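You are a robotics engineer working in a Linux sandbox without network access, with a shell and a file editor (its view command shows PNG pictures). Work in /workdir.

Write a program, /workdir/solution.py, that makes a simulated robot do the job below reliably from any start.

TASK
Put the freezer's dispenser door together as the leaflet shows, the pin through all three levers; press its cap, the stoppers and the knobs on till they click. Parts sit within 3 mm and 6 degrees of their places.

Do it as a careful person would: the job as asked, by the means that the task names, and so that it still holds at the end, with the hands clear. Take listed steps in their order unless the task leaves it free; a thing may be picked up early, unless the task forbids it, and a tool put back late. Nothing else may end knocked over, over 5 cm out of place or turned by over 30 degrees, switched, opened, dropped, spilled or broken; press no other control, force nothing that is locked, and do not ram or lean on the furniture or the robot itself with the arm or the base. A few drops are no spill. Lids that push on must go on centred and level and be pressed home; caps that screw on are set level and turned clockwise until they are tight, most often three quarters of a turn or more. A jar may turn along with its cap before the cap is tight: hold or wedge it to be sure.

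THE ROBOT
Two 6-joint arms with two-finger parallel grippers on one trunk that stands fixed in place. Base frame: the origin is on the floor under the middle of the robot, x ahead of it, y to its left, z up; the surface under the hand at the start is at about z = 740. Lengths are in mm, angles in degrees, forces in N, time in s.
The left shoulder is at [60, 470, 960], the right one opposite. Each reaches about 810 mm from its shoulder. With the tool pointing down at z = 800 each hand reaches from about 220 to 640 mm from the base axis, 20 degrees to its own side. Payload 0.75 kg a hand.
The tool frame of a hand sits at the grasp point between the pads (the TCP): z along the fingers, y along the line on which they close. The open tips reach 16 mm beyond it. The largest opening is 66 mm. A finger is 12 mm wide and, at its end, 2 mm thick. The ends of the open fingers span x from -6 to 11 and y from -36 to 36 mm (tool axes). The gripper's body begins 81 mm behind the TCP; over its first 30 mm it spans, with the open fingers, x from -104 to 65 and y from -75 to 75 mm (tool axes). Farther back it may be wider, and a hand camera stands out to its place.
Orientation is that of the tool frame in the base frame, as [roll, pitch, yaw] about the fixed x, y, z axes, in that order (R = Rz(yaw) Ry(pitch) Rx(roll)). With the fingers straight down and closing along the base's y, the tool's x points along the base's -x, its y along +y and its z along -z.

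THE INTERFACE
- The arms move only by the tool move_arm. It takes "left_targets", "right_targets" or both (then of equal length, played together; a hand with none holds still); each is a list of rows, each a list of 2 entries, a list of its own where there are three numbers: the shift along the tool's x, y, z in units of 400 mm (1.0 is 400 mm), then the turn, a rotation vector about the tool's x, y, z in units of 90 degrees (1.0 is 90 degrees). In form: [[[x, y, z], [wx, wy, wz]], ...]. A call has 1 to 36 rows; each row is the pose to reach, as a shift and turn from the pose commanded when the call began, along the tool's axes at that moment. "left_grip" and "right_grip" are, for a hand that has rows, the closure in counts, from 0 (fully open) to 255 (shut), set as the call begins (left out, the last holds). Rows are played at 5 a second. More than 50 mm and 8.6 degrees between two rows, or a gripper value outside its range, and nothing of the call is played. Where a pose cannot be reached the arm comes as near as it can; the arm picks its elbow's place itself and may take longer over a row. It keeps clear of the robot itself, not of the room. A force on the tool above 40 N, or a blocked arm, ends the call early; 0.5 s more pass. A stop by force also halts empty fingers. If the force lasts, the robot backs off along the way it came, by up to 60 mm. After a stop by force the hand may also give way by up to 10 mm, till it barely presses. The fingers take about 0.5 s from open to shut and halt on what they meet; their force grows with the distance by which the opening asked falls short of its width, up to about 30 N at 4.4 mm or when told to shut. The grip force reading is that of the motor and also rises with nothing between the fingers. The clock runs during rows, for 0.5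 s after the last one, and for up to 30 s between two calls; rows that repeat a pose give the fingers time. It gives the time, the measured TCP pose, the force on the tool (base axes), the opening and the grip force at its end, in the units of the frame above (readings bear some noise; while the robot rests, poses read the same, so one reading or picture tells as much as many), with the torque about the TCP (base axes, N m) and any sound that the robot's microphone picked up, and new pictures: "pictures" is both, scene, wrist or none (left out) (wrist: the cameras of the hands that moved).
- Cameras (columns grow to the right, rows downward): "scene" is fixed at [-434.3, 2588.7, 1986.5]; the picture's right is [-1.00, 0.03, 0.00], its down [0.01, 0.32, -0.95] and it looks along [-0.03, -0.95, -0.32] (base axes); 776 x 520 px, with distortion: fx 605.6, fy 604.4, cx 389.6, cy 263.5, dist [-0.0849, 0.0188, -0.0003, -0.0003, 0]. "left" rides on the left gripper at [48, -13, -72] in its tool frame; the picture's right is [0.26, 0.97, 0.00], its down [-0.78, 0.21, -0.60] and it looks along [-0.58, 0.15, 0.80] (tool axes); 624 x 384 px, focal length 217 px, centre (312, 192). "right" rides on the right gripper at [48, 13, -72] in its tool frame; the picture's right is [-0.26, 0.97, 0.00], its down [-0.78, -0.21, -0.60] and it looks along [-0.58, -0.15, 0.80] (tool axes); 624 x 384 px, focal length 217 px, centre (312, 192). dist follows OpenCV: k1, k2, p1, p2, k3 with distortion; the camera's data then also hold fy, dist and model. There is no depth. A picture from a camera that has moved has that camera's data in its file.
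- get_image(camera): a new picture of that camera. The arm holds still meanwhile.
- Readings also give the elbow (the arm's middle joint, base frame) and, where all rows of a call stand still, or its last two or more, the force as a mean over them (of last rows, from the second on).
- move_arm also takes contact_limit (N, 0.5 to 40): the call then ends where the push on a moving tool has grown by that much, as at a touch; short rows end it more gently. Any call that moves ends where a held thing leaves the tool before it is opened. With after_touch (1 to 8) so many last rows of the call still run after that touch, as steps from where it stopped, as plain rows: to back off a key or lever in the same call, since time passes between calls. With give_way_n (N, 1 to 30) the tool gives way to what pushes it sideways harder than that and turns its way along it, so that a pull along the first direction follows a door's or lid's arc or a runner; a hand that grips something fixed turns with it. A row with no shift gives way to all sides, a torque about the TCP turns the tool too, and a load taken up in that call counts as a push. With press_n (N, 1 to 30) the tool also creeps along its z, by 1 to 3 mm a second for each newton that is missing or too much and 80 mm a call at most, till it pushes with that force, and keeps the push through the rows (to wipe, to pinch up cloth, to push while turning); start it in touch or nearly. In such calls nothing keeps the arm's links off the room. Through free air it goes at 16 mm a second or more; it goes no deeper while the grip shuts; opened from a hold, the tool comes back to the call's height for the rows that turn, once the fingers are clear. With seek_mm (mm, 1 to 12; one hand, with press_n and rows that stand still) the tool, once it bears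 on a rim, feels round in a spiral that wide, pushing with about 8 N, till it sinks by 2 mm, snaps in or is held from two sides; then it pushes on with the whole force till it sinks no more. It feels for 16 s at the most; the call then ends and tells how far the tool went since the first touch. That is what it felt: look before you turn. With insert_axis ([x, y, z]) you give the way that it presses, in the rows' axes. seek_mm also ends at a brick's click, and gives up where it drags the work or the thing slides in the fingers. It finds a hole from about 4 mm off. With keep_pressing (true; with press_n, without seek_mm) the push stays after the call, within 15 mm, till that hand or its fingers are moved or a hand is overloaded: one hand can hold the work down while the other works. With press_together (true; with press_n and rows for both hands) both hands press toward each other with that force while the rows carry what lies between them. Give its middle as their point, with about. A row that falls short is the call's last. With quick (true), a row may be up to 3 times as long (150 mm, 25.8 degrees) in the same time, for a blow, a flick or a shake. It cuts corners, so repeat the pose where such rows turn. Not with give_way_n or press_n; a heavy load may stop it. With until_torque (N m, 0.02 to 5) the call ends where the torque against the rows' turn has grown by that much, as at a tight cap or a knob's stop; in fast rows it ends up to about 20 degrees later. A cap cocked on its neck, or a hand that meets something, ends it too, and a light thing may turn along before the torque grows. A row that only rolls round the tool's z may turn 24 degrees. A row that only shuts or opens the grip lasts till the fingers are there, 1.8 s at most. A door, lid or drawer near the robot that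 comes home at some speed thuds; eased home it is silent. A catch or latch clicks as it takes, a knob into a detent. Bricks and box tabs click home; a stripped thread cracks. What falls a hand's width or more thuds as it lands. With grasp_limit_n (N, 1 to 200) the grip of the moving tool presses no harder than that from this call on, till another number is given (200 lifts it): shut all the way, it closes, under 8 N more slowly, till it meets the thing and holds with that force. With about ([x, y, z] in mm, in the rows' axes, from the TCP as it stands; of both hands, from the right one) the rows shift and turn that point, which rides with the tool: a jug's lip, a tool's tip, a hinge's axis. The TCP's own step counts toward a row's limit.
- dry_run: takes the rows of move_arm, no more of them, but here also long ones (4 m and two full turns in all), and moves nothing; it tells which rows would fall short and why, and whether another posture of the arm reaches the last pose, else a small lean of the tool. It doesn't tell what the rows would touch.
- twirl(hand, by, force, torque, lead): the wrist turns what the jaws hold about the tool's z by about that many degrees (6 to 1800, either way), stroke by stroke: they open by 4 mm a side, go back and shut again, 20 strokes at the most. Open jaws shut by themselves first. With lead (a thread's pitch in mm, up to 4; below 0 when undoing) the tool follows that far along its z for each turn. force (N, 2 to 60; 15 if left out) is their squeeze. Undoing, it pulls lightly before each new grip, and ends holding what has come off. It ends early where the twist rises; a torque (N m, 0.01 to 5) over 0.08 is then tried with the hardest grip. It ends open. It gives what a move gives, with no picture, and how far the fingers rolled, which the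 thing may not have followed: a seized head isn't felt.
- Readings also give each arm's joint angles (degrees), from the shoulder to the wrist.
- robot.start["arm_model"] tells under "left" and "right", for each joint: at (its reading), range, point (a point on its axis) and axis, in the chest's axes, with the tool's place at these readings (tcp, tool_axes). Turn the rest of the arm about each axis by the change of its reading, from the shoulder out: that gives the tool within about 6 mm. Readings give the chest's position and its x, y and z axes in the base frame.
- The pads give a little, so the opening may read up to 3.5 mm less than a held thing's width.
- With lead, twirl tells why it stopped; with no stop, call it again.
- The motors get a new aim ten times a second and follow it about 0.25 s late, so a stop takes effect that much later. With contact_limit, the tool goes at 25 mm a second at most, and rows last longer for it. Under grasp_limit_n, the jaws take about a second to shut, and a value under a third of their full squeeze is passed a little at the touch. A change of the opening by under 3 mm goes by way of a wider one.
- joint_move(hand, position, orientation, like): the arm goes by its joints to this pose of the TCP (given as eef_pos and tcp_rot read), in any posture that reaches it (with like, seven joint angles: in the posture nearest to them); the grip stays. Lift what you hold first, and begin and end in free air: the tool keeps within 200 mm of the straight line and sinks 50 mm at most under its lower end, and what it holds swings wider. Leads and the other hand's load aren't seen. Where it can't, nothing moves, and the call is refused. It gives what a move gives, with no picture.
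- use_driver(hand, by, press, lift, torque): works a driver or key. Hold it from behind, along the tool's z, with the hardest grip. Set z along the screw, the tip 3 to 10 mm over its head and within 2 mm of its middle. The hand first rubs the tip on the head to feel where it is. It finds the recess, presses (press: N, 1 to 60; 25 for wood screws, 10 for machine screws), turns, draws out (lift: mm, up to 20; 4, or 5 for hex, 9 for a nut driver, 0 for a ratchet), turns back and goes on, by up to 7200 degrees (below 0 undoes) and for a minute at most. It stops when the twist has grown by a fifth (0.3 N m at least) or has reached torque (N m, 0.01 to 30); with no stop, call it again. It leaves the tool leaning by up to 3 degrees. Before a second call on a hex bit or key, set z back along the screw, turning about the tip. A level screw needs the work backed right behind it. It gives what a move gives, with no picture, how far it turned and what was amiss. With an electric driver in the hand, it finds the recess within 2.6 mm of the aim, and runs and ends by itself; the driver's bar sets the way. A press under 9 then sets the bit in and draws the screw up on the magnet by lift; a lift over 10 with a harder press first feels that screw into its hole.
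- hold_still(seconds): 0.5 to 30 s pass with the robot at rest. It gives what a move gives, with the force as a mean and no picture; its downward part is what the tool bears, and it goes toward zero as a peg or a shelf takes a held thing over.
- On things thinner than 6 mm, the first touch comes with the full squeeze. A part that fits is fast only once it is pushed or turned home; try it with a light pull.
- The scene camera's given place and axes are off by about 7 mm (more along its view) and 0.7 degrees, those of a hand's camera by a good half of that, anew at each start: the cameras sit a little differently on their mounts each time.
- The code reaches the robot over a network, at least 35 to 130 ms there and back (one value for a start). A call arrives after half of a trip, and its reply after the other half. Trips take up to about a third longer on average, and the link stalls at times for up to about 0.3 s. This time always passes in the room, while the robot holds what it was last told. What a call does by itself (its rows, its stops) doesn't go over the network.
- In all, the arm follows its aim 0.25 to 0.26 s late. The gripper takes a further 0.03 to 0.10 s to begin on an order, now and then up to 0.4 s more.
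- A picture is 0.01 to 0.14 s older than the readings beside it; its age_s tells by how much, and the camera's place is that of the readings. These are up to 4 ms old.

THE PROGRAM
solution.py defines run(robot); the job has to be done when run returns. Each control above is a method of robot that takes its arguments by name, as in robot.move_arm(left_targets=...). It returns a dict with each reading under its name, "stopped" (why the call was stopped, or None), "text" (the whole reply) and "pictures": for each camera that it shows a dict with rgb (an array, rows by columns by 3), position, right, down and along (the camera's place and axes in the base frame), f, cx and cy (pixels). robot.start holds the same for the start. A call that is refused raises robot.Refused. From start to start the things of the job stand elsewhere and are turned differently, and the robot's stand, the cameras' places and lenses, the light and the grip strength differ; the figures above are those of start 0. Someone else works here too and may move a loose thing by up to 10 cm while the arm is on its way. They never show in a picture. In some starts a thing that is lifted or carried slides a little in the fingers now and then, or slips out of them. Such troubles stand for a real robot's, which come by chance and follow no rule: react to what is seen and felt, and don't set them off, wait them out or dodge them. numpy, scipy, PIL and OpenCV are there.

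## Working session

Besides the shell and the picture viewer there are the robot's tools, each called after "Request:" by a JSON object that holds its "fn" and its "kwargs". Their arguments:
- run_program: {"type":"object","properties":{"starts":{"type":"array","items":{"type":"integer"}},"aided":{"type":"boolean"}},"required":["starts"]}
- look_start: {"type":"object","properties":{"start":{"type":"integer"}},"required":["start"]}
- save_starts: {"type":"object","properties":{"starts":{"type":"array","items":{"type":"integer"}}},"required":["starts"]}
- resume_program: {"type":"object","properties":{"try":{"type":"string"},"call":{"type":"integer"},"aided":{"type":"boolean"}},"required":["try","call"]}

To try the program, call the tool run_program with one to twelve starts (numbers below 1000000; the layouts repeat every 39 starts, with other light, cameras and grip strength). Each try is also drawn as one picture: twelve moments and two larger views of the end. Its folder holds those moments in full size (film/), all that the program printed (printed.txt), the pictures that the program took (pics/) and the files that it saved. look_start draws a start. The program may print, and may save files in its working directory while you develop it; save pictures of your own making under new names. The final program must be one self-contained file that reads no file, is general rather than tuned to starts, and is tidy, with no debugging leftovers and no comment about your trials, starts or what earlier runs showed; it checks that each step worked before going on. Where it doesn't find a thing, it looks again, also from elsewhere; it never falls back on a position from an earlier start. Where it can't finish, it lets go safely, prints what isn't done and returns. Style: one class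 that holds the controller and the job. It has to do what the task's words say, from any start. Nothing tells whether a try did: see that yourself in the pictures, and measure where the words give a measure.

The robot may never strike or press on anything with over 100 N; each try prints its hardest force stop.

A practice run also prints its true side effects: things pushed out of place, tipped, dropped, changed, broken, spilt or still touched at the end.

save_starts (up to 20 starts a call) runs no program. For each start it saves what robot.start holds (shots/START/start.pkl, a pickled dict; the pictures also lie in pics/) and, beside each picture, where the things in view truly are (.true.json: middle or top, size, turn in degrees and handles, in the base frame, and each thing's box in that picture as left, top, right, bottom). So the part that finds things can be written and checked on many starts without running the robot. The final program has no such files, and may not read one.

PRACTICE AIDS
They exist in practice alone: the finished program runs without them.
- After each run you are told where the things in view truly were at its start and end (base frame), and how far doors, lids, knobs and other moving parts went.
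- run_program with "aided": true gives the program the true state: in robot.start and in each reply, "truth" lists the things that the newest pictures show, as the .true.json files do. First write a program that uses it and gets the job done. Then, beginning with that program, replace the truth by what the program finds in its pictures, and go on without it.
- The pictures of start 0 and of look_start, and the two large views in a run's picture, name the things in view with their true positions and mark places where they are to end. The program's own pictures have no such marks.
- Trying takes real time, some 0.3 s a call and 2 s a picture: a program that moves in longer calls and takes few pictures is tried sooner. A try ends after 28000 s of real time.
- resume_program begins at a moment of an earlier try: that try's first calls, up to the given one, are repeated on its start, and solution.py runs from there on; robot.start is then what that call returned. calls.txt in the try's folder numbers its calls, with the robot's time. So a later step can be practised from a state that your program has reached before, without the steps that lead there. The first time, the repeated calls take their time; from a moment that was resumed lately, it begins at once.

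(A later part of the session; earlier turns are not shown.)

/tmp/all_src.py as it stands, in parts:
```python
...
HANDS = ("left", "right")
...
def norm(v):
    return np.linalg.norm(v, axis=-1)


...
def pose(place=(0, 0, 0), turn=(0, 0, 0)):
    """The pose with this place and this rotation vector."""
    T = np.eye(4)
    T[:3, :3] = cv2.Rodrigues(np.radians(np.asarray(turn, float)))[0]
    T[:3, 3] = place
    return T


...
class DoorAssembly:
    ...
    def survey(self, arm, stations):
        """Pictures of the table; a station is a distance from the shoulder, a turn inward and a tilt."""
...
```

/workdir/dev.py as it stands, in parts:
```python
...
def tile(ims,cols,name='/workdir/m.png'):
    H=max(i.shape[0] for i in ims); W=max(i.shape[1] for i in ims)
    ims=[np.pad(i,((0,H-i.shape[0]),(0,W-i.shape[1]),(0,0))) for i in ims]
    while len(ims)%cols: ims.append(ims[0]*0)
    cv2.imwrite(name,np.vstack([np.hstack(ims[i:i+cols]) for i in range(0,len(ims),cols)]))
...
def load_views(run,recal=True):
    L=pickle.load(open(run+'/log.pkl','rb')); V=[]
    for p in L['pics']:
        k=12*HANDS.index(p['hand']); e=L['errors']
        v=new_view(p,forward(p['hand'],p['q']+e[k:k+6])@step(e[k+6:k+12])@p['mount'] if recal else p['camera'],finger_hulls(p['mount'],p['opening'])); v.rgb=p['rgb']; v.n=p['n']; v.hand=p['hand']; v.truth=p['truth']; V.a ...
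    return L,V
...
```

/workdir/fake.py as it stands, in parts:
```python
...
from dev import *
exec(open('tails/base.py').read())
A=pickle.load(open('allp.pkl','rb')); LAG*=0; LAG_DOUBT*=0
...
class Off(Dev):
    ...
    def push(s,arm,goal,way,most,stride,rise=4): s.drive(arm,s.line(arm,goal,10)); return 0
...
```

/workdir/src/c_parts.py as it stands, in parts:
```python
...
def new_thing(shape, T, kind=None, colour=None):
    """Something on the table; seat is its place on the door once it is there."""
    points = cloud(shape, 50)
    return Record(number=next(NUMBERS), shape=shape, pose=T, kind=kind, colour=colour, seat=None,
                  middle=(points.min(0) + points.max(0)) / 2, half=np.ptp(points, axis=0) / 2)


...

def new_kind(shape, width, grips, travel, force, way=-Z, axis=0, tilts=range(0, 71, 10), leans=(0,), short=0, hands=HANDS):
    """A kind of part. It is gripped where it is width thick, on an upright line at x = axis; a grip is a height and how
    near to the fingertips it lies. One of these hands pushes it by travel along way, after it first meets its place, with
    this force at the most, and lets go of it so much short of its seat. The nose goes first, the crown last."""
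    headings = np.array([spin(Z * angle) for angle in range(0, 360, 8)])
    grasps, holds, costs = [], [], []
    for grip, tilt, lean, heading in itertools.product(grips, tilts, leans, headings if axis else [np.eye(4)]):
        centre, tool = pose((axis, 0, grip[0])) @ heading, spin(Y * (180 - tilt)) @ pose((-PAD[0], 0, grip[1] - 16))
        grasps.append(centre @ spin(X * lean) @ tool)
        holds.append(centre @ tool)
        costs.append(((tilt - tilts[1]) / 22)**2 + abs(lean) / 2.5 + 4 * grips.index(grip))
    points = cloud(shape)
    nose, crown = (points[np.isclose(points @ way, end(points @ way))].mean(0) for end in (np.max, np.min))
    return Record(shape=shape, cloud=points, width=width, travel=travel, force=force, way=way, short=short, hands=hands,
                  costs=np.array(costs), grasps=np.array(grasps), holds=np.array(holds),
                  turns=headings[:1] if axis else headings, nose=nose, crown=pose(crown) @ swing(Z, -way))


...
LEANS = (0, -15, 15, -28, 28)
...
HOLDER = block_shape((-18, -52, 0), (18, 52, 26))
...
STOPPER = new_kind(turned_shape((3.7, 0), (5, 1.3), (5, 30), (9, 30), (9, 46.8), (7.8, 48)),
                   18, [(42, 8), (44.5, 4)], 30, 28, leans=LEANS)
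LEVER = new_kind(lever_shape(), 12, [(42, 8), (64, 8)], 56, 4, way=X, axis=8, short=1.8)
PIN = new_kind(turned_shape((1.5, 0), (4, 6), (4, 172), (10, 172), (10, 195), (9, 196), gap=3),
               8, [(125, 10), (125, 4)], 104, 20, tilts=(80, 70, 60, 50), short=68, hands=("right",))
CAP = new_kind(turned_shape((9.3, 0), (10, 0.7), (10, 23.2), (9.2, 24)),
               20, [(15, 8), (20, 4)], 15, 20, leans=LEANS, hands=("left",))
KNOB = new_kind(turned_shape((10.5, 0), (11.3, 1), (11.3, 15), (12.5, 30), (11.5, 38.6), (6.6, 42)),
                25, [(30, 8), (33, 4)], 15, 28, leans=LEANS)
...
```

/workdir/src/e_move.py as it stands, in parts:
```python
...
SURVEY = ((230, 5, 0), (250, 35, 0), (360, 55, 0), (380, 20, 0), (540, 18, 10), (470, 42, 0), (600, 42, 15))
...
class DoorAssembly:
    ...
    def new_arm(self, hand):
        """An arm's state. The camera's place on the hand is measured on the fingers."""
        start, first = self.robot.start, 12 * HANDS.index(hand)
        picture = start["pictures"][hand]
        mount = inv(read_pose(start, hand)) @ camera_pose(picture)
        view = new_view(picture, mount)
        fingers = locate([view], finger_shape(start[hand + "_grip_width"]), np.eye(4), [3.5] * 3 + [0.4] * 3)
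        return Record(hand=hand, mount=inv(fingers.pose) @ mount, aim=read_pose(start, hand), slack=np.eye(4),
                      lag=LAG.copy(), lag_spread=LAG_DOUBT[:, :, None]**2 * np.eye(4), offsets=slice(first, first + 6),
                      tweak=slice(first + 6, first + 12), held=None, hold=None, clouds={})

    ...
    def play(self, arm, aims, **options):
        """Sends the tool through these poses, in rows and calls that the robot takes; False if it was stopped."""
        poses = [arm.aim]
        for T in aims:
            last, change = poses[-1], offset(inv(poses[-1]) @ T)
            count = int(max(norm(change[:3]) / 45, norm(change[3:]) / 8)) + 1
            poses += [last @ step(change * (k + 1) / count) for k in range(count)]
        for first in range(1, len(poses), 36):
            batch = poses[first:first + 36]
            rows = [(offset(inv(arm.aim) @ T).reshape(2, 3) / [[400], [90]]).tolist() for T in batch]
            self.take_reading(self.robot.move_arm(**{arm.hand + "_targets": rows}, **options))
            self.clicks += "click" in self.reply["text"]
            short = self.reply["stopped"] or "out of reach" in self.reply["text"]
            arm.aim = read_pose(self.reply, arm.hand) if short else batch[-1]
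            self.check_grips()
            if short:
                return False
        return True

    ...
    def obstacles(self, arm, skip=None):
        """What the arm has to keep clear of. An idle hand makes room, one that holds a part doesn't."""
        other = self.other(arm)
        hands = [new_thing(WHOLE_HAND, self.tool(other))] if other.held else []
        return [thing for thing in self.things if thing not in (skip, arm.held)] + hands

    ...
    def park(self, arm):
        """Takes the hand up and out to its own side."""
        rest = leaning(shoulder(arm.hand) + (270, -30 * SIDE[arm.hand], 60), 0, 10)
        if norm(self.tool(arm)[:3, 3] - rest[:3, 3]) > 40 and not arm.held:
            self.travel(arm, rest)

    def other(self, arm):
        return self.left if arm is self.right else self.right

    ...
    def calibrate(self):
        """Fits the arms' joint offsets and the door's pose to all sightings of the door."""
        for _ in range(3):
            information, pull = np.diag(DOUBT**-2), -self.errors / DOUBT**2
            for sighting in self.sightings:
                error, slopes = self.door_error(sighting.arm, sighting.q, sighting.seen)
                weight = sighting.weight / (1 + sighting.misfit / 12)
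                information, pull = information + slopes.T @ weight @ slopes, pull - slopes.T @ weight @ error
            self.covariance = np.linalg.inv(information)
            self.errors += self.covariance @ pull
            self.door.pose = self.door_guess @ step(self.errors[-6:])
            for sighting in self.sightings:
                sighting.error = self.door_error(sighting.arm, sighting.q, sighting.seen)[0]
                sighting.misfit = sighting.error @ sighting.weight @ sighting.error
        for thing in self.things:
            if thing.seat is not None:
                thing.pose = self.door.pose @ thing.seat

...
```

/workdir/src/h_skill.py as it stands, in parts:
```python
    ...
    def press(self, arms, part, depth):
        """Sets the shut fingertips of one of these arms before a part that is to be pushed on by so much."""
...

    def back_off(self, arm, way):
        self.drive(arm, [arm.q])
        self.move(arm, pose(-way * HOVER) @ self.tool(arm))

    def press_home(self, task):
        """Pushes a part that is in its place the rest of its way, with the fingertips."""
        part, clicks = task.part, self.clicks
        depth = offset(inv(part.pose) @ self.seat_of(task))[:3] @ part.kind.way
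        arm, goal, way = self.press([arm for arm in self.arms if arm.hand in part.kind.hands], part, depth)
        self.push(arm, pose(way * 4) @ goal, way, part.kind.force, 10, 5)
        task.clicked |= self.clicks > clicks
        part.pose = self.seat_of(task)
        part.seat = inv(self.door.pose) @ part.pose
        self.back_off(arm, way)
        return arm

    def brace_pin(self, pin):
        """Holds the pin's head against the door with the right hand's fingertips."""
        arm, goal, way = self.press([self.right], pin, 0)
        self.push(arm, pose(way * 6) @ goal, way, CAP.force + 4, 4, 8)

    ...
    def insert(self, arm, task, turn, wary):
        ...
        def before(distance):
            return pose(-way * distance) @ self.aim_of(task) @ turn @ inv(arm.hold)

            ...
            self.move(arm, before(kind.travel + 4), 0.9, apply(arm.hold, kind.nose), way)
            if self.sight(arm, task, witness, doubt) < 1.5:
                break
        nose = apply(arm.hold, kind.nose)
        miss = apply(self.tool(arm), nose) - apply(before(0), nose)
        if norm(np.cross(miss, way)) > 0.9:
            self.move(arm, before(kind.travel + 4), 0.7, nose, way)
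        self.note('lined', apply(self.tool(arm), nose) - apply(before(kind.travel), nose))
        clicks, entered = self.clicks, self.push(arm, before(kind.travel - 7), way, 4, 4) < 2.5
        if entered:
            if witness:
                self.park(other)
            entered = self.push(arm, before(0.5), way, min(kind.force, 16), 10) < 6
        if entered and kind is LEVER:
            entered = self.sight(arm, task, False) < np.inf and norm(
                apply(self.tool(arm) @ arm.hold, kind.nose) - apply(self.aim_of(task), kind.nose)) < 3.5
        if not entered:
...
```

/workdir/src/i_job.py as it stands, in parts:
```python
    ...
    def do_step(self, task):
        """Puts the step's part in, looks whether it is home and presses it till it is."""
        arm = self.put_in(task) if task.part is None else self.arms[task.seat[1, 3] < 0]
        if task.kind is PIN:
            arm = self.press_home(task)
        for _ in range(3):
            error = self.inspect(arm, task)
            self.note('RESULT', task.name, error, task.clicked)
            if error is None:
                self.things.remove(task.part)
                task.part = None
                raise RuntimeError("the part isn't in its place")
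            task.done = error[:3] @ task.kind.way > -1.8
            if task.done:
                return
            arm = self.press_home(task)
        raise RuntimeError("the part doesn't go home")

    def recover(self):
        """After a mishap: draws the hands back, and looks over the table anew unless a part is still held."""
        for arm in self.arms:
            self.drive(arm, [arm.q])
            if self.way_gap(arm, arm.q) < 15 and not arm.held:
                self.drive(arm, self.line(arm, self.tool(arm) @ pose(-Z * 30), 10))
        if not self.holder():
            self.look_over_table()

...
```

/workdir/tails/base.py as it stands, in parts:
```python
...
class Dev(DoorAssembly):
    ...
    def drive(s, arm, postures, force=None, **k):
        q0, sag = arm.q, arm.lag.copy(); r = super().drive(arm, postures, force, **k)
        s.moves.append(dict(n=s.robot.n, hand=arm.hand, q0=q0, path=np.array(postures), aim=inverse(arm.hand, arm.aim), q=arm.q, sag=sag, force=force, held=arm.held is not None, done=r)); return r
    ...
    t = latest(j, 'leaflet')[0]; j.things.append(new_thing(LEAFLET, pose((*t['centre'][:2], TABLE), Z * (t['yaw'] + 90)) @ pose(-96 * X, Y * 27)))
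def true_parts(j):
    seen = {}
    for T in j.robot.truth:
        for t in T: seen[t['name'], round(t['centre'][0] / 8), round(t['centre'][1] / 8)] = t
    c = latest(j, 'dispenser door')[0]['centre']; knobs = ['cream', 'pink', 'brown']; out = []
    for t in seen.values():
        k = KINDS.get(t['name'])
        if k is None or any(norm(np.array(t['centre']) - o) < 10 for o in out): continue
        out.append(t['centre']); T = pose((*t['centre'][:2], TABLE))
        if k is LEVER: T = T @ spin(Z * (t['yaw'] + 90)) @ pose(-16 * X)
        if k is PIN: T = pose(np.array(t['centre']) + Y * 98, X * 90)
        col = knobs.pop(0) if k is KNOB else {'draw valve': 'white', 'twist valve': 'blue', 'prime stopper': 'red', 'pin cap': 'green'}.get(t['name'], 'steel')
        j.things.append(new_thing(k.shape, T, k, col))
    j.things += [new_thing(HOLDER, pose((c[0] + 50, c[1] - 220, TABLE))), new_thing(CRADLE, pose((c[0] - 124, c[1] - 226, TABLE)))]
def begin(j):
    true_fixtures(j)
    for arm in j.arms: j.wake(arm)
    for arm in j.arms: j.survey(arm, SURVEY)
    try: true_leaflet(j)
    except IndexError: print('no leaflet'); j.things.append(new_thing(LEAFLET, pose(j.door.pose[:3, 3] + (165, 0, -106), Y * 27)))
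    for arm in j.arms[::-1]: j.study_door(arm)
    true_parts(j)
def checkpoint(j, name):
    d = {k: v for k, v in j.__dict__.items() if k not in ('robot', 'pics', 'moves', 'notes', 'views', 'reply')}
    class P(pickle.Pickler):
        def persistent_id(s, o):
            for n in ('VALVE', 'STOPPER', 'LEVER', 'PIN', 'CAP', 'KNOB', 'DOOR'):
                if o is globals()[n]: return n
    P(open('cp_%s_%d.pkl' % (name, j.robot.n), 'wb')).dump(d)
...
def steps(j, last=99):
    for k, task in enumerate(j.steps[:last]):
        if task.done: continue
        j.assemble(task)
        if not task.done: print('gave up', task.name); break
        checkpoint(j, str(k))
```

View /workdir/runs/018_start0/film.png

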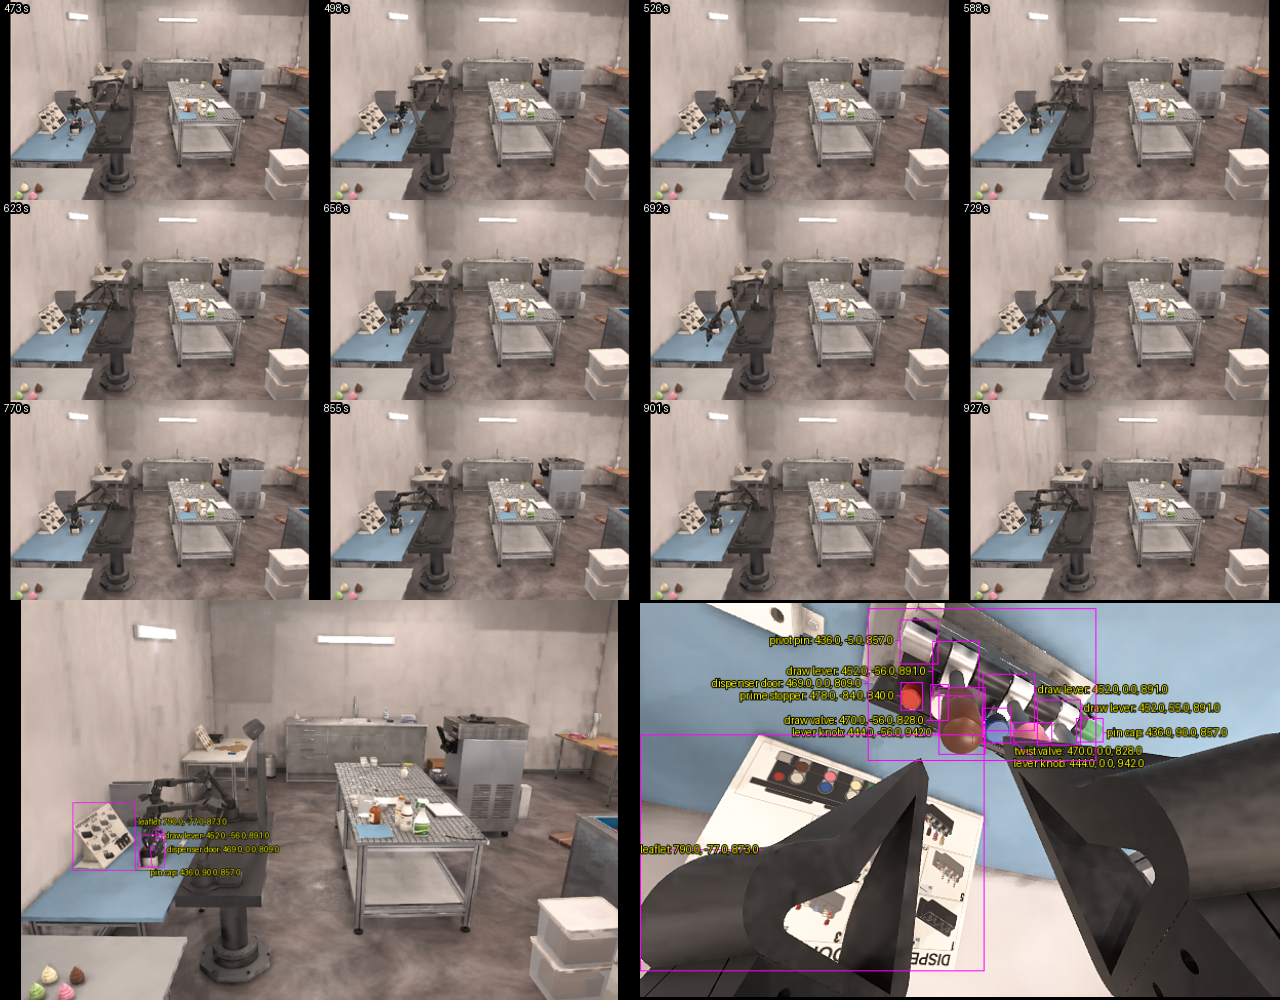

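```bash
cd /workdir
sed -i 's/self.clicks += "click" in self.reply\["text"\]/self.clicks += any(line.startswith("heard") and ("snap" in line or "click" in line)\n                               for line in self.reply["text"].split("\\n"))/' src/e_move.py
cat > tb.py <<'E'
from dev import *
L,V=load_views('runs/016_start0'); ims=[]
for i in (1,3,4,6,10,11,13,15):
    v=V[i]; lg=np.log(v.image+8); c=np.stack([lg[...,0]-lg[...,1],lg[...,2]-lg[...,1]],-1); m=np.median(c[~v.mask],0); 
    d=norm(c-m); print(i,v.hand,m,np.median(v.image[(d<.03)&~v.mask],0),np.percentile(v.image[(d<.03)&~v.mask][:,1],[1,10,90,99]))
    ims+=[cv2.rotate(v.rgb[:,:,::-1],1),cv2.rotate(cv2.applyColorMap((d/.3*255).clip(0,255).astype(np.uint8),cv2.COLORMAP_TURBO),1)]
tile([cv2.resize(i,None,fx=.8,fy=.8,interpolation=3) for i in ims],4)
E
python tb.py
```

```text
1 left [0.02 0.  ] [75.93 73.67 73.93] [ 42.98  65.04 159.41 254.64]
3 left [-0.11  0.08] [151.34 171.04 186.09] [120.24 152.28 192.58 195.11]
4 left [-0.11  0.08] [146.55 166.07 181.49] [ 97.5  135.33 186.12 190.04]
6 left [ 0.04 -0.01] [124.44 119.6  118.7 ] [  0.29   5.33 216.1  245.8 ]
10 right [-0.1   0.07] [146.83 164.14 177.02] [119.72 152.98 174.77 187.05]
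11 right [-0.1   0.06] [137.45 154.3  166.5 ] [107.82 137.96 176.66 184.73]
13 right [ 0.   -0.03] [254.68 252.38 239.48] [ 48.23 228.16 254.87 255.  ]
15 right [ 0.07 -0.04] [168.75 155.37 147.28] [ 12.4   39.65 239.54 243.78]
```

View /workdir/m.png

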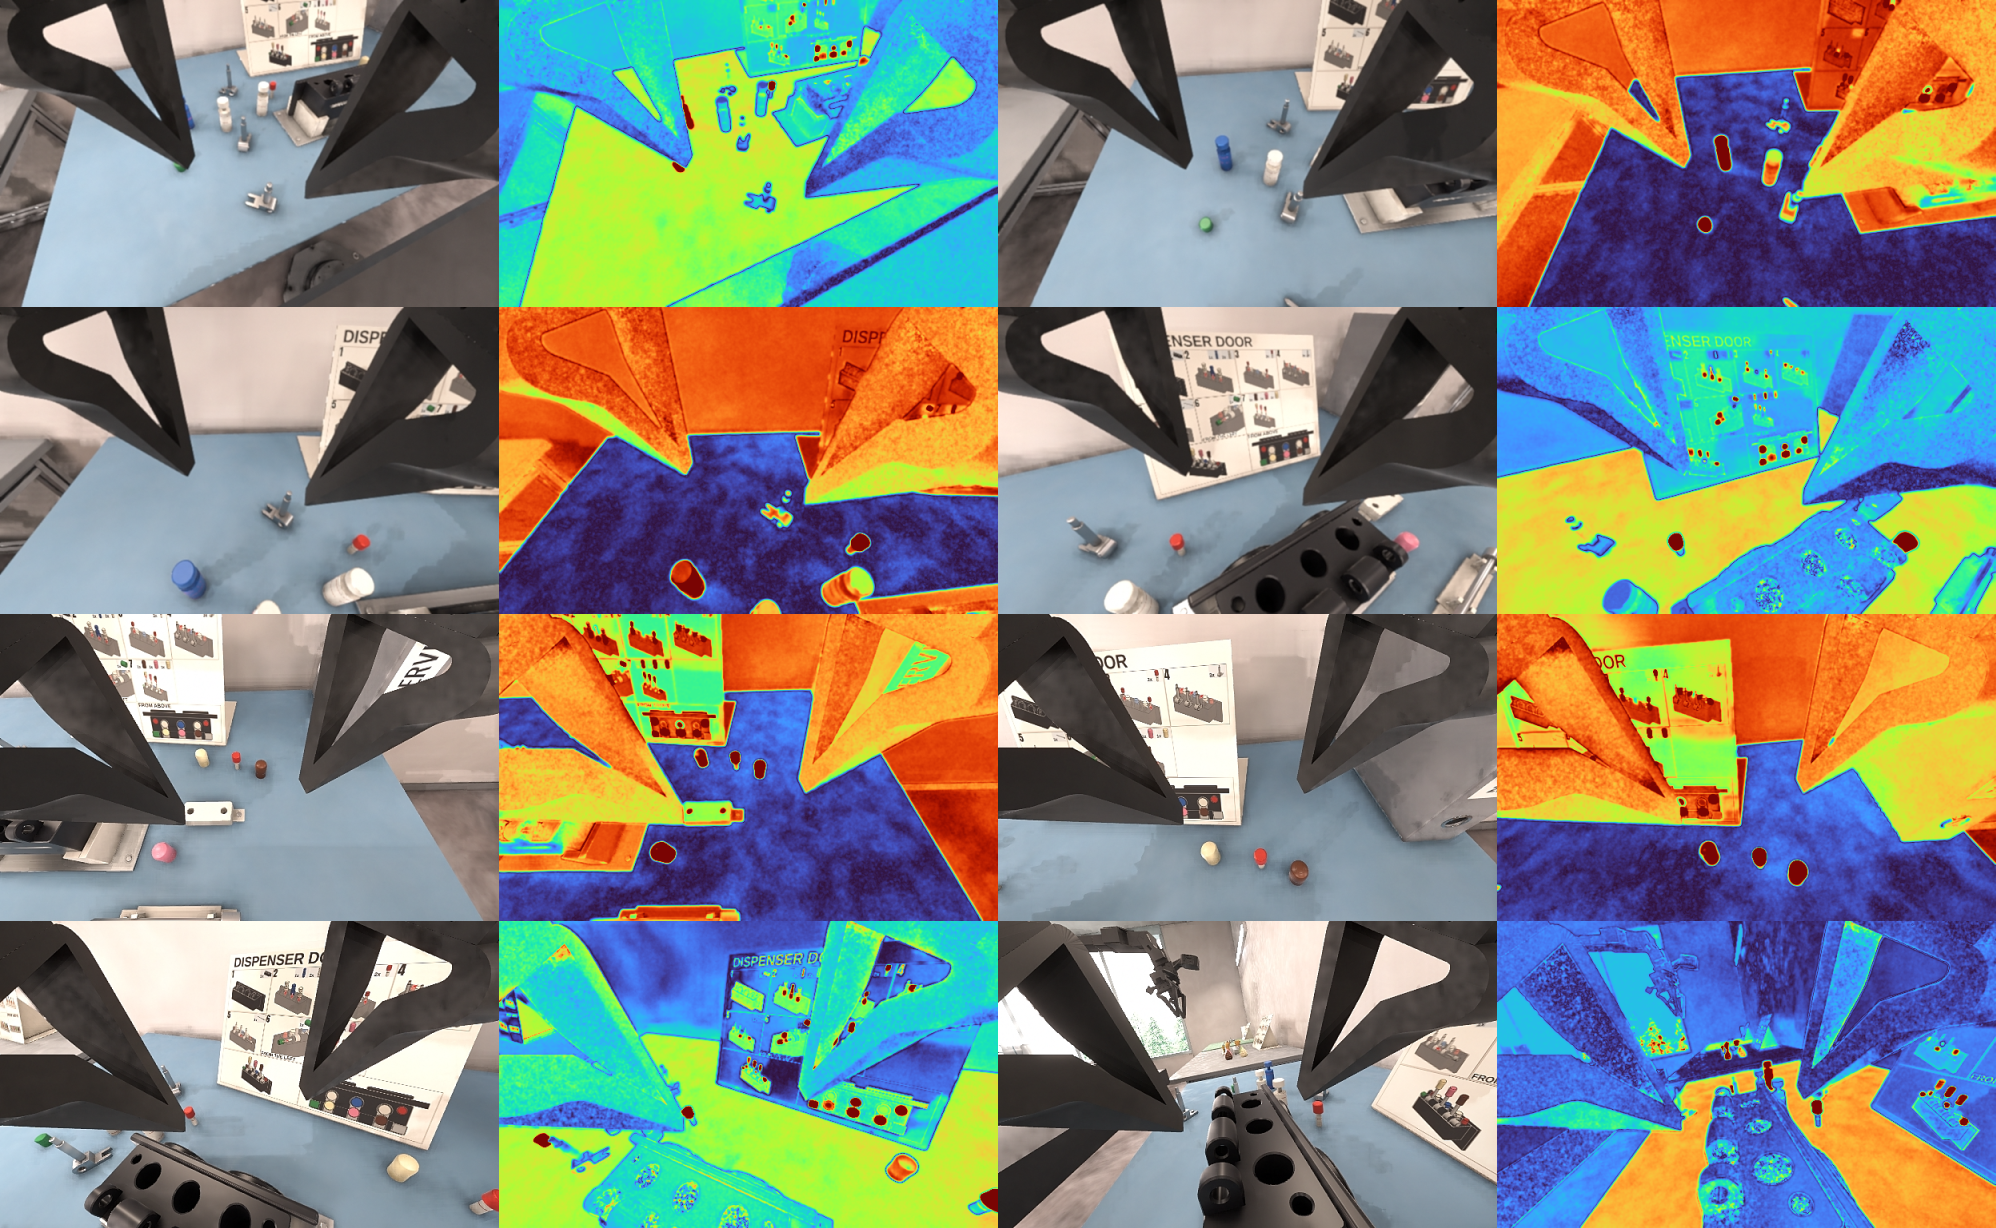

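```bash
cd /workdir && python - <<'E'
s=open('src/e_move.py').read()
s=s.replace("held=None, hold=None, clouds={})","held=None, hold=None, braces=False, clouds={})")
s=s.replace('''An idle hand makes room, one that holds a part doesn't."""''','''An idle hand makes room, a busy one doesn't."""''')
s=s.replace("if other.held else []","if other.held or other.braces else []")
s=s.replace("> 40 and not arm.held:","> 40 and not (arm.held or arm.braces):")
open('src/e_move.py','w').write(s)
s=open('src/c_parts.py').read()
s=s.replace("leans=(0,), short=0, hands=HANDS):","leans=(0,), short=0, hands=HANDS,\n             clicks=False):")
s=s.replace("short=short, hands=hands,\n                  costs=","short=short, hands=hands,\n                  clicks=clicks, costs=")
s=s.replace("28, leans=LEANS)","28, leans=LEANS, clicks=True)").replace('15, 20, leans=LEANS, hands=("left",))','15, 24, leans=LEANS, hands=("left",), clicks=True)')
open('src/c_parts.py','w').write(s)
s=open('src/h_skill.py').read()
s=s.replace('''    def back_off(self, arm, way):
        self.drive(arm, [arm.q])''','''    def back_off(self, arm, way):
        arm.braces = False
        self.drive(arm, [arm.q])''')
s=s.replace('''        arm, goal, way = self.press([arm for''','''        if part.kind is CAP:
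            self.brace_pin(task.base.part)
        arm, goal, way = self.press([arm for''')
s=s.replace('''        self.back_off(arm, way)
        return arm''','''        self.back_off(arm, way)
        if part.kind is CAP:
            self.back_off(self.right, -way)
        return arm''')
s=s.replace('''        self.push(arm, pose(way * 6) @ goal, way, CAP.force + 4, 4, 8)''','''        self.push(arm, pose(way * 6) @ goal, way, CAP.force, 5, 8)
        arm.braces = True''')
s=s.replace("self.push(arm, before(kind.travel - 7), way, 4, 4) < 2.5","self.push(arm, before(kind.travel - 7), way, min(kind.force, 8), 4) < 2.5")
s=s.replace("LEVER, 4","LEVER, 6")
open('src/h_skill.py','w').write(s)
s=open('src/c_parts.py').read().replace("56, 4, way=X","56, 6, way=X"); open('src/c_parts.py','w').write(s)
s=open('src/i_job.py').read()
s=s.replace('''        for _ in range(3):
            error =''','''        for pressed in range(3):
            error =''')
s=s.replace('''            task.done = error[:3] @ task.kind.way > -1.8
''','''            home = error[:3] @ task.kind.way > -1.8
            task.done = (home or task.clicked) if pressed else (home and task.clicked == task.kind.clicks)
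''')
s=s.replace('''            self.drive(arm, [arm.q])
            if self.way_gap''','''            arm.braces = False
            self.drive(arm, [arm.q])
            if self.way_gap''')
open('src/i_job.py','w').write(s)
s=open('tails/base.py').read()
s=s.replace("        if k is None or any(","        if k is None or t['centre'][2] > 800 or t['centre'][2] < 700 or any(")
s=s.replace("        out.append(t['centre']);","        if t.get('tilt', 0) > 20 and k is not PIN: raise KeyError('LYING %s' % t)\n        out.append(t['centre']);")
s=s.replace("def true_parts(j):","def true_parts(j, first=True):").replace("    j.things += [new_thing(HOLDER","    if first: j.things += [new_thing(HOLDER")
s=s.replace("knobs = ['cream', 'pink', 'brown']","knobs = [t.colour for t in j.steps if t.kind is KNOB and not t.part] * 2")
open('tails/base.py','w').write(s)
E
cat > tails/t3.py <<'E'
def aided_rescan(j):
    j.robot.old = getattr(j.robot.__dict__, 'old', []) + j.robot.truth; j.robot.truth = []; j.things = [t for t in j.things if t.kind is None or t.seat is not None]
    for arm in j.arms: j.survey(arm, SURVEY)
    true_parts(j, False)
Dev.look_over_table = aided_rescan
def main(j):
    begin(j); checkpoint(j, 'begin'); steps(j)
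E
python build.py t3; OMP_NUM_THREADS=1 python fake.py 0
```

```text
1448 lines
0 vL0 vL0 vL1 sL3 sR2 lL0 lL0 lL4 pR9 cL3 kR1 kR0 kR0 margin 10.9 64 19s
```

Request:
{"fn": "run_program", "kwargs": {"starts": [40,42,43,45,51,52,62,64,66,71,72,75], "aided": true}}

```text
start 40: the program ran to its end; ended at 1101 s after 547 calls; force stops 0; side effects: none; picture: runs/019_start40/film.png
truly, at the start (base frame, mm): draw valve middle [493.0, 352.0, 784.0], turned 95.0 degrees; draw lever middle [355.0, 432.0, 785.0], turned 93.0 degrees; twist valve middle [598.0, 147.0, 784.0], turned -85.0 degrees; draw lever middle [295.0, 265.0, 785.0], turned 83.0 degrees; draw valve middle [377.0, 274.0, 784.0], turned -36.0 degrees; draw lever middle [614.0, 342.0, 785.0], turned 1.0 degrees; pivot pin middle [346.0, -226.0, 762.0], turned 0.0 degrees; lever knob middle [590.0, -259.0, 761.0], turned -96.0 degrees; lever knob middle [586.0, 26.0, 761.0], turned -32.0 degrees; lever knob middle [565.0, -156.0, 761.0], turned 107.0 degrees; dispenser door middle [469.0, 0.0, 809.0], turned -90.0 degrees
truly, at the end (base frame, mm): draw valve middle [470.0, 56.0, 828.0], turned 47.0 degrees; draw lever middle [452.0, 1.0, 891.0], turned -90.0 degrees; twist valve middle [470.0, 0.0, 828.0], turned -116.0 degrees; draw lever middle [452.0, -54.0, 891.0], turned -90.0 degrees; draw valve middle [470.0, -54.0, 828.0], turned -36.0 degrees; draw lever middle [451.0, 55.0, 891.0], turned -90.0 degrees; pivot pin middle [436.0, -4.0, 857.0], turned 0.0 degrees; lever knob middle [443.0, 55.0, 942.0], turned -64.0 degrees; lever knob middle [444.0, 1.0, 942.0], turned -45.0 degrees; lever knob middle [444.0, -54.0, 942.0], turned 139.0 degrees; prime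 stopper middle [478.0, -83.0, 840.0], turned 139.0 degrees; pin cap middle [436.0, 91.0, 857.0], turned -180.0 degrees; dispenser door middle [469.0, 1.0, 809.0], turned -90.0 degrees; leaflet middle [766.0, -112.0, 873.0], turned -78.0 degrees
calls 547 pics 102 cpu 134

start 42: the program ran to its end; ended at 1792 s after 1009 calls; force stops 0; side effects: none; picture: runs/019_start42/film.png
truly, at the start (base frame, mm): draw valve middle [402.0, 167.0, 784.0], turned 110.0 degrees; draw lever middle [397.0, -2.0, 785.0], turned -180.0 degrees; twist valve middle [688.0, 238.0, 784.0], turned 176.0 degrees; draw lever middle [553.0, 110.0, 785.0], turned 175.0 degrees; draw valve middle [663.0, 184.0, 784.0], turned 17.0 degrees; draw lever middle [479.0, 343.0, 785.0], turned 146.0 degrees; pivot pin middle [395.0, -326.0, 762.0], turned 0.0 degrees; lever knob middle [348.0, -263.0, 761.0], turned -16.0 degrees; lever knob middle [667.0, -453.0, 761.0], turned -67.0 degrees; lever knob middle [620.0, -295.0, 761.0], turned 108.0 degrees; prime stopper middle [577.0, -336.0, 764.0], turned 122.0 degrees; pin cap middle [380.0, -191.0, 752.0], turned -163.0 degrees; dispenser door middle [519.0, -100.0, 809.0], turned -90.0 degrees
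truly, at the end (base frame, mm): draw valve middle [519.0, -154.0, 828.0], turned 166.0 degrees; draw lever middle [502.0, -45.0, 891.0], turned -90.0 degrees; twist valve middle [520.0, -100.0, 828.0], turned 118.0 degrees; draw lever middle [502.0, -154.0, 891.0], turned -90.0 degrees; draw valve middle [520.0, -44.0, 828.0], turned -21.0 degrees; draw lever middle [502.0, -99.0, 891.0], turned -90.0 degrees; pivot pin middle [486.0, -104.0, 857.0], turned 0.0 degrees; lever knob middle [348.0, -263.0, 761.0], turned -16.0 degrees; lever knob middle [667.0, -453.0, 761.0], turned -67.0 degrees; lever knob middle [620.0, -295.0, 761.0], turned 108.0 degrees; prime stopper middle [528.0, -16.0, 840.0], turned 178.0 degrees; pin cap middle [601.0, -459.0, 752.0], turned 126.0 degrees; ring binder middle [820.0, -680.0, 899.0], turned -90.0 degrees; leaflet middle [815.0, -169.0, 873.0], turned -96.0 degrees; dispenser door middle [519.0, -100.0, 809.0], turned -90.0 degrees
cap: the part can't be gripped in a way that fits its seat
cap: the part can't be gripped in a way that fits its seat
cap: the part can't be gripped in a way that fits its seat
cap: the part can't be gripped in a way that fits its seat
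cap: the part can't be gripped in a way that fits its seat
cap: the part can't be gripped in a way that fits its seat
gave up cap
calls 1009 pics 219 cpu 207

start 43: the program ran to its end; ended at 277 s after 128 calls; force stops 0; side effects: fd valve is still touched; picture: runs/019_start43/film.png
truly, at the start (base frame, mm): draw valve middle [532.0, 318.0, 784.0], turned -63.0 degrees; draw lever middle [410.0, 174.0, 785.0], turned -158.0 degrees; twist valve middle [480.0, 130.0, 784.0], turned 163.0 degrees; draw lever middle [425.0, 352.0, 785.0], turned 66.0 degrees; draw valve middle [653.0, 278.0, 784.0], turned 50.0 degrees; draw lever middle [587.0, -2.0, 785.0], turned -168.0 degrees; pivot pin middle [345.0, -326.0, 762.0], turned 0.0 degrees; lever knob middle [300.0, -238.0, 761.0], turned -100.0 degrees; lever knob middle [632.0, -389.0, 761.0], turned 110.0 degrees; prime stopper middle [344.0, -172.0, 764.0], turned -22.0 degrees; pin cap middle [289.0, 1.0, 752.0], turned -109.0 degrees; dispenser door middle [469.0, -100.0, 809.0], turned -90.0 degrees
truly, at the end (base frame, mm): draw valve middle [524.0, 322.0, 840.0], turned -63.0 degrees; draw lever middle [410.0, 174.0, 785.0], turned -158.0 degrees; twist valve middle [470.0, -100.0, 828.0], turned 115.0 degrees; draw lever middle [425.0, 352.0, 785.0], turned 66.0 degrees; draw lever middle [587.0, -2.0, 785.0], turned -168.0 degrees; pivot pin middle [345.0, -326.0, 762.0], turned 0.0 degrees; lever knob middle [690.0, -543.0, 761.0], turned -101.0 degrees; lever knob middle [632.0, -389.0, 761.0], turned 110.0 degrees; prime stopper middle [548.0, -426.0, 764.0], turned 175.0 degrees; dispenser door middle [469.0, -100.0, 809.0], turned -90.0 degrees; leaflet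 middle [793.0, -27.0, 873.0], turned -88.0 degrees
^^^^
  File "solution.py", line 1337, in assemble
    return self.do_step(task)
           ~~~~~~~~~~~~^^^^^^
  File "solution.py", line 1305, in do_step
    arm = self.put_in(task) if task.part is None else self.arms[task.seat[1, 3] < 0]
          ~~~~~~~~~~~^^^^^^
  File "solution.py", line 1298, in put_in
    arm, turn = self.fetch(task)
                ~~~~~~~~~~^^^^^^
  File "solution.py", line 1292, in fetch
    self.set_down(arm, self.plan_set_down(arm, self.aim_of(task)))
                       ~~~~~~~~~~~~~~~~~~^^^^^^^^^^^^^^^^^^^^^^^^
  File "solution.py", line 1020, in plan_set_down
    strains = self.strain(taker, places[:, None] @ kind.turns @ kind.grasps[k]).min(1)
                                 ~~~~~~~~~~~~~~~~^~~~~~~~~~~~
ValueError: matmul: Input operand 1 has a mismatch in its core dimension 0, with gufunc signature (n?,k),(k,m?)->(n?,m?) (size 4 is different from 1)

calls 128 pics 36 cpu 70

start 45: the simulator could not run this start; take another

start 51: the program did not end by itself; ended at 146 s after 85 calls; force stops 0; side effects: none; picture: runs/019_start51/film.png
truly, at the start (base frame, mm): draw valve middle [318.0, 107.0, 784.0], turned -108.0 degrees; draw lever middle [578.0, 187.0, 785.0], turned -20.0 degrees; twist valve middle [428.0, 63.0, 784.0], turned 31.0 degrees; draw lever middle [471.0, 158.0, 785.0], turned -114.0 degrees; draw valve middle [532.0, 92.0, 784.0], turned 136.0 degrees; draw lever middle [596.0, -94.0, 785.0], turned -174.0 degrees; pivot pin middle [345.0, -376.0, 762.0], turned 0.0 degrees; lever knob middle [418.0, -445.0, 761.0], turned 84.0 degrees; lever knob middle [598.0, -164.0, 761.0], turned -28.0 degrees; lever knob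 middle [572.0, -292.0, 761.0], turned 0.0 degrees; prime stopper middle [683.0, -364.0, 764.0], turned 169.0 degrees; prime stopper middle [393.0, -404.0, 764.0], turned 97.0 degrees; pin cap middle [497.0, 226.0, 752.0], turned -72.0 degrees; dispenser door middle [469.0, -150.0, 809.0], turned -90.0 degrees
truly, at the end (base frame, mm): draw valve middle [352.0, 94.0, 753.0], turned -96.0 degrees; draw lever middle [578.0, 187.0, 785.0], turned -20.0 degrees; twist valve middle [428.0, 63.0, 784.0], turned 31.0 degrees; draw lever middle [471.0, 158.0, 785.0], turned -114.0 degrees; draw valve middle [532.0, 92.0, 784.0], turned 136.0 degrees; draw lever middle [596.0, -94.0, 785.0], turned -174.0 degrees; pivot pin middle [345.0, -376.0, 762.0], turned 0.0 degrees; lever knob middle [418.0, -445.0, 761.0], turned 84.0 degrees; lever knob middle [598.0, -164.0, 761.0], turned -28.0 degrees; prime stopper middle [683.0, -364.0, 764.0], turned 169.0 degrees; prime stopper middle [393.0, -404.0, 764.0], turned 97.0 degrees; pin cap middle [497.0, 226.0, 752.0], turned -72.0 degrees; dispenser door middle [469.0, -150.0, 809.0], turned -90.0 degrees
left valve: the part slipped out of the fingers

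start 52: the program ran to its end; ended at 1444 s after 772 calls; force stops 0; side effects: none; picture: runs/019_start52/film.png
truly, at the start (base frame, mm): draw valve middle [645.0, 170.0, 784.0], turned 7.0 degrees; draw lever middle [442.0, 198.0, 785.0], turned 136.0 degrees; draw lever middle [305.0, 340.0, 785.0], turned 67.0 degrees; draw valve middle [533.0, 172.0, 784.0], turned -18.0 degrees; draw lever middle [603.0, 271.0, 785.0], turned 16.0 degrees; pivot pin middle [295.0, -276.0, 762.0], turned 0.0 degrees; lever knob middle [575.0, -189.0, 761.0], turned -144.0 degrees; lever knob middle [539.0, 91.0, 761.0], turned -44.0 degrees; lever knob middle [453.0, -428.0, 761.0], turned -34.0 degrees; prime stopper middle [349.0, -268.0, 764.0], turned 40.0 degrees; prime stopper middle [598.0, -365.0, 764.0], turned 89.0 degrees; dispenser door middle [419.0, -50.0, 809.0], turned -90.0 degrees
truly, at the end (base frame, mm): draw valve middle [420.0, -105.0, 828.0], turned -28.0 degrees; draw lever middle [402.0, -106.0, 891.0], turned -90.0 degrees; twist valve middle [420.0, -50.0, 828.0], turned -12.0 degrees; draw lever middle [402.0, -50.0, 891.0], turned -90.0 degrees; draw lever middle [402.0, 5.0, 891.0], turned -89.0 degrees; pivot pin middle [386.0, -55.0, 857.0], turned 0.0 degrees; lever knob middle [394.0, 5.0, 942.0], turned -119.0 degrees; lever knob middle [394.0, -50.0, 942.0], turned -17.0 degrees; lever knob middle [394.0, -106.0, 942.0], turned 7.0 degrees; prime stopper middle [428.0, -134.0, 840.0], turned -55.0 degrees; pin cap middle [386.0, 40.0, 857.0], turned 0.0 degrees; dispenser door middle [419.0, -50.0, 809.0], turned -90.0 degrees; leaflet middle [736.0, -166.0, 873.0], turned -87.0 degrees
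middle lever: the part slipped out of the fingers
pink knob: the part isn't where it was
calls 772 pics 158 cpu 163

start 62: the program ran to its end; ended at 365 s after 189 calls; force stops 0; side effects: none; picture: runs/019_start62/film.png
truly, at the start (base frame, mm): draw valve middle [559.0, 287.0, 784.0], turned -97.0 degrees; draw lever middle [348.0, 86.0, 785.0], turned 147.0 degrees; twist valve middle [294.0, 183.0, 784.0], turned 108.0 degrees; draw lever middle [343.0, 207.0, 785.0], turned -1.0 degrees; draw valve middle [576.0, 26.0, 784.0], turned 66.0 degrees; draw lever middle [513.0, 157.0, 785.0], turned 18.0 degrees; pivot pin middle [345.0, -326.0, 762.0], turned 0.0 degrees; lever knob middle [587.0, -192.0, 761.0], turned -105.0 degrees; lever knob middle [415.0, -363.0, 761.0], turned 156.0 degrees; prime stopper middle [326.0, -159.0, 764.0], turned -96.0 degrees; prime stopper middle [423.0, -490.0, 764.0], turned -72.0 degrees; pin cap middle [484.0, 88.0, 752.0], turned -133.0 degrees; dispenser door middle [469.0, -100.0, 809.0], turned -90.0 degrees
truly, at the end (base frame, mm): draw valve middle [470.0, -45.0, 828.0], turned -145.0 degrees; draw lever middle [348.0, 86.0, 785.0], turned 147.0 degrees; twist valve middle [470.0, -100.0, 828.0], turned 34.0 degrees; draw lever middle [343.0, 207.0, 785.0], turned -1.0 degrees; draw valve middle [604.0, 268.0, 753.0], turned 135.0 degrees; draw lever middle [513.0, 157.0, 785.0], turned 18.0 degrees; pivot pin middle [345.0, -326.0, 762.0], turned 0.0 degrees; lever knob middle [587.0, -192.0, 761.0], turned -105.0 degrees; lever knob middle [614.0, -29.0, 761.0], turned 27.0 degrees; lever knob middle [415.0, -363.0, 761.0], turned 156.0 degrees; prime stopper middle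 [326.0, -159.0, 764.0], turned -96.0 degrees; prime stopper middle [423.0, -490.0, 764.0], turned -72.0 degrees; pin cap middle [484.0, 88.0, 752.0], turned -133.0 degrees; dispenser door middle [469.0, -100.0, 809.0], turned -90.0 degrees; leaflet middle [774.0, -163.0, 873.0], turned -83.0 degrees
right valve: the part slipped out of the fingers
                          ~~~~~^^^
  File "solution.py", line 1439, in steps
    j.assemble(task)
    ~~~~~~~~~~^^^^^^
  File "solution.py", line 1336, in assemble
    self.recover()
    ~~~~~~~~~~~~^^
  File "solution.py", line 1381, in recover
    s.note('RECOVER'); return super().recover()
                              ~~~~~~~~~~~~~~~^^
  File "solution.py", line 1330, in recover
    self.look_over_table()
    ~~~~~~~~~~~~~~~~~~~~^^
  File "solution.py", line 1445, in aided_rescan
    true_parts(j, False)
    ~~~~~~~~~~^^^^^^^^^^
  File "solution.py", line 1409, in true_parts
    if t.get('tilt', 0) > 20 and k is not PIN: raise KeyError('LYING %s' % t)
                                               ^^^^^^^^^^^^^^^^^^^^^^^^^^^^^^
KeyError: "LYING {'name': 'draw valve', 'centre': [604.0, 268.0, 753.0], 'size': [26.0, 26.0, 88.0], 'yaw': 135.0, 'tilt': 90, 'foot_top_z': [735.0, 771.0]}"

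calls 189 pics 52 cpu 73

start 64: the simulator could not run this start; take another

start 66: the program ran to its end; ended at 419 s after 210 calls; force stops 0; side effects: fd valve is still touched; picture: runs/019_start66/film.png
truly, at the start (base frame, mm): draw valve middle [496.0, 391.0, 784.0], turned 72.0 degrees; draw lever middle [282.0, -23.0, 785.0], turned 151.0 degrees; twist valve middle [459.0, 129.0, 784.0], turned -149.0 degrees; draw lever middle [468.0, 275.0, 785.0], turned -32.0 degrees; draw valve middle [640.0, 231.0, 784.0], turned -2.0 degrees; draw lever middle [606.0, -8.0, 785.0], turned -150.0 degrees; pivot pin middle [346.0, -326.0, 762.0], turned 0.0 degrees; lever knob middle [577.0, -124.0, 761.0], turned 134.0 degrees; lever knob middle [444.0, -423.0, 761.0], turned -83.0 degrees; lever knob middle [335.0, -113.0, 761.0], turned -156.0 degrees; prime stopper middle [397.0, -462.0, 764.0], turned -51.0 degrees; prime stopper middle [404.0, -346.0, 764.0], turned 180.0 degrees; pin cap middle [373.0, -164.0, 752.0], turned -81.0 degrees; dispenser door middle [469.0, -100.0, 809.0], turned -90.0 degrees
truly, at the end (base frame, mm): draw valve middle [484.0, 392.0, 837.0], turned 60.0 degrees; draw lever middle [282.0, -23.0, 785.0], turned 151.0 degrees; twist valve middle [470.0, -99.0, 828.0], turned -100.0 degrees; draw lever middle [468.0, 275.0, 785.0], turned -32.0 degrees; draw valve middle [470.0, -45.0, 828.0], turned 6.0 degrees; draw lever middle [606.0, -8.0, 785.0], turned -150.0 degrees; pivot pin middle [346.0, -326.0, 762.0], turned 0.0 degrees; lever knob middle [577.0, -124.0, 761.0], turned 134.0 degrees; lever knob middle [444.0, -423.0, 761.0], turned -83.0 degrees; prime stopper middle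 [397.0, -462.0, 764.0], turned -51.0 degrees; prime stopper middle [404.0, -346.0, 764.0], turned 180.0 degrees; pin cap middle [373.0, -164.0, 752.0], turned -81.0 degrees; dispenser door middle [469.0, -99.0, 809.0], turned -90.0 degrees
right valve: the part slipped out of the fingers
right valve: the part slipped out of the fingers
   return self.do_step(task)
           ~~~~~~~~~~~~^^^^^^
  File "solution.py", line 1305, in do_step
    arm = self.put_in(task) if task.part is None else self.arms[task.seat[1, 3] < 0]
          ~~~~~~~~~~~^^^^^^
  File "solution.py", line 1298, in put_in
    arm, turn = self.fetch(task)
                ~~~~~~~~~~^^^^^^
  File "solution.py", line 1292, in fetch
    self.set_down(arm, self.plan_set_down(arm, self.aim_of(task)))
                       ~~~~~~~~~~~~~~~~~~^^^^^^^^^^^^^^^^^^^^^^^^
  File "solution.py", line 1012, in plan_set_down
    for place in (np.array(spots)[:, None] @ (yaws if len(kind.turns) == 1 else yaws[:1])).reshape(-1, 4, 4):
                  ~~~~~~~~~~~~~~~~~~~~~~~~~^~~~~~~~~~~~~~~~~~~~~~~~~~~~~~~~~~~~~~~~~~~~~~
ValueError: matmul: Input operand 1 has a mismatch in its core dimension 0, with gufunc signature (n?,k),(k,m?)->(n?,m?) (size 4 is different from 1)

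calls 210 pics 66 cpu 73

start 71: the simulator could not run this start; take another

start 72: the program ran to its end; ended at 1254 s after 707 calls; force stops 0; side effects: none; picture: runs/019_start72/film.png
truly, at the start (base frame, mm): draw valve middle [304.0, 329.0, 784.0], turned 25.0 degrees; draw lever middle [598.0, 156.0, 785.0], turned 38.0 degrees; twist valve middle [329.0, 153.0, 784.0], turned 155.0 degrees; draw lever middle [601.0, 70.0, 785.0], turned -13.0 degrees; draw valve middle [589.0, -41.0, 784.0], turned -180.0 degrees; draw lever middle [313.0, 22.0, 785.0], turned -61.0 degrees; pivot pin middle [345.0, -326.0, 762.0], turned 0.0 degrees; lever knob middle [558.0, -146.0, 761.0], turned -81.0 degrees; lever knob middle [414.0, -483.0, 761.0], turned -73.0 degrees; lever knob middle [619.0, -414.0, 761.0], turned 100.0 degrees; prime stopper middle [308.0, -117.0, 764.0], turned 6.0 degrees; prime stopper middle [440.0, -419.0, 764.0], turned 16.0 degrees; pin cap middle [522.0, 98.0, 752.0], turned 23.0 degrees; dispenser door middle [469.0, -100.0, 809.0], turned -90.0 degrees
truly, at the end (base frame, mm): draw valve middle [609.0, 231.0, 784.0], turned 32.0 degrees; draw lever middle [598.0, 156.0, 785.0], turned 38.0 degrees; twist valve middle [470.0, -100.0, 828.0], turned 99.0 degrees; draw lever middle [601.0, 70.0, 785.0], turned -13.0 degrees; draw valve middle [470.0, -45.0, 828.0], turned 148.0 degrees; draw lever middle [313.0, 22.0, 785.0], turned -61.0 degrees; pivot pin middle [345.0, -326.0, 762.0], turned 0.0 degrees; lever knob middle [414.0, -483.0, 761.0], turned -73.0 degrees; lever knob middle [619.0, -414.0, 761.0], turned 100.0 degrees; prime stopper middle [308.0, -117.0, 764.0], turned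 6.0 degrees; prime stopper middle [440.0, -419.0, 764.0], turned 16.0 degrees; pin cap middle [522.0, 98.0, 752.0], turned 23.0 degrees; leaflet middle [780.0, -83.0, 873.0], turned -81.0 degrees; dispenser door middle [469.0, -100.0, 809.0], turned -90.0 degrees
right valve: the part can't be gripped in a way that fits its seat
right valve: the part can't be gripped in a way that fits its seat
right valve: the part can't be gripped in a way that fits its seat
right valve: the part can't be gripped in a way that fits its seat
right valve: the part can't be gripped in a way that fits its seat
right valve: the part can't be gripped in a way that fits its seat
gave up right valve
calls 707 pics 176 cpu 140

start 75: the program ran to its end; ended at 1144 s after 615 calls; force stops 0; side effects: none; picture: runs/019_start75/film.png
truly, at the start (base frame, mm): draw valve middle [287.0, 43.0, 784.0], turned 110.0 degrees; draw lever middle [510.0, 249.0, 785.0], turned -121.0 degrees; twist valve middle [381.0, 282.0, 784.0], turned 50.0 degrees; draw lever middle [373.0, 359.0, 785.0], turned 16.0 degrees; draw valve middle [493.0, 185.0, 784.0], turned 69.0 degrees; draw lever middle [560.0, 110.0, 785.0], turned -137.0 degrees; pivot pin middle [295.0, -276.0, 762.0], turned 0.0 degrees; lever knob middle [548.0, -102.0, 761.0], turned 150.0 degrees; lever knob middle [352.0, -252.0, 761.0], turned -103.0 degrees; lever knob middle [522.0, -210.0, 761.0], turned -4.0 degrees; prime stopper middle [522.0, -356.0, 764.0], turned 150.0 degrees; prime stopper middle [237.0, -336.0, 764.0], turned -163.0 degrees; dispenser door middle [419.0, -50.0, 809.0], turned -90.0 degrees
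truly, at the end (base frame, mm): draw lever middle [402.0, 6.0, 891.0], turned -90.0 degrees; draw lever middle [402.0, -104.0, 891.0], turned -90.0 degrees; draw lever middle [402.0, -49.0, 891.0], turned -90.0 degrees; pivot pin middle [386.0, -54.0, 857.0], turned 0.0 degrees; lever knob middle [548.0, -102.0, 761.0], turned 150.0 degrees; lever knob middle [352.0, -252.0, 761.0], turned -103.0 degrees; lever knob middle [522.0, -210.0, 761.0], turned -4.0 degrees; prime stopper middle [428.0, -134.0, 840.0], turned -116.0 degrees; pin cap middle [230.0, -50.0, 752.0], turned -73.0 degrees; dispenser door middle [419.0, -50.0, 809.0], turned -90.0 degrees; ring binder middle [720.0, -630.0, 899.0], turned -90.0 degrees
middle valve: the part slipped out of the fingers
cap: the arm was held up
cap: the arm was stopped on its way
cap: the arm was held up
cap: the arm was held up
cap: the arm was held up
cap: the arm was held up
gave up cap
calls 615 pics 153 cpu 135
```

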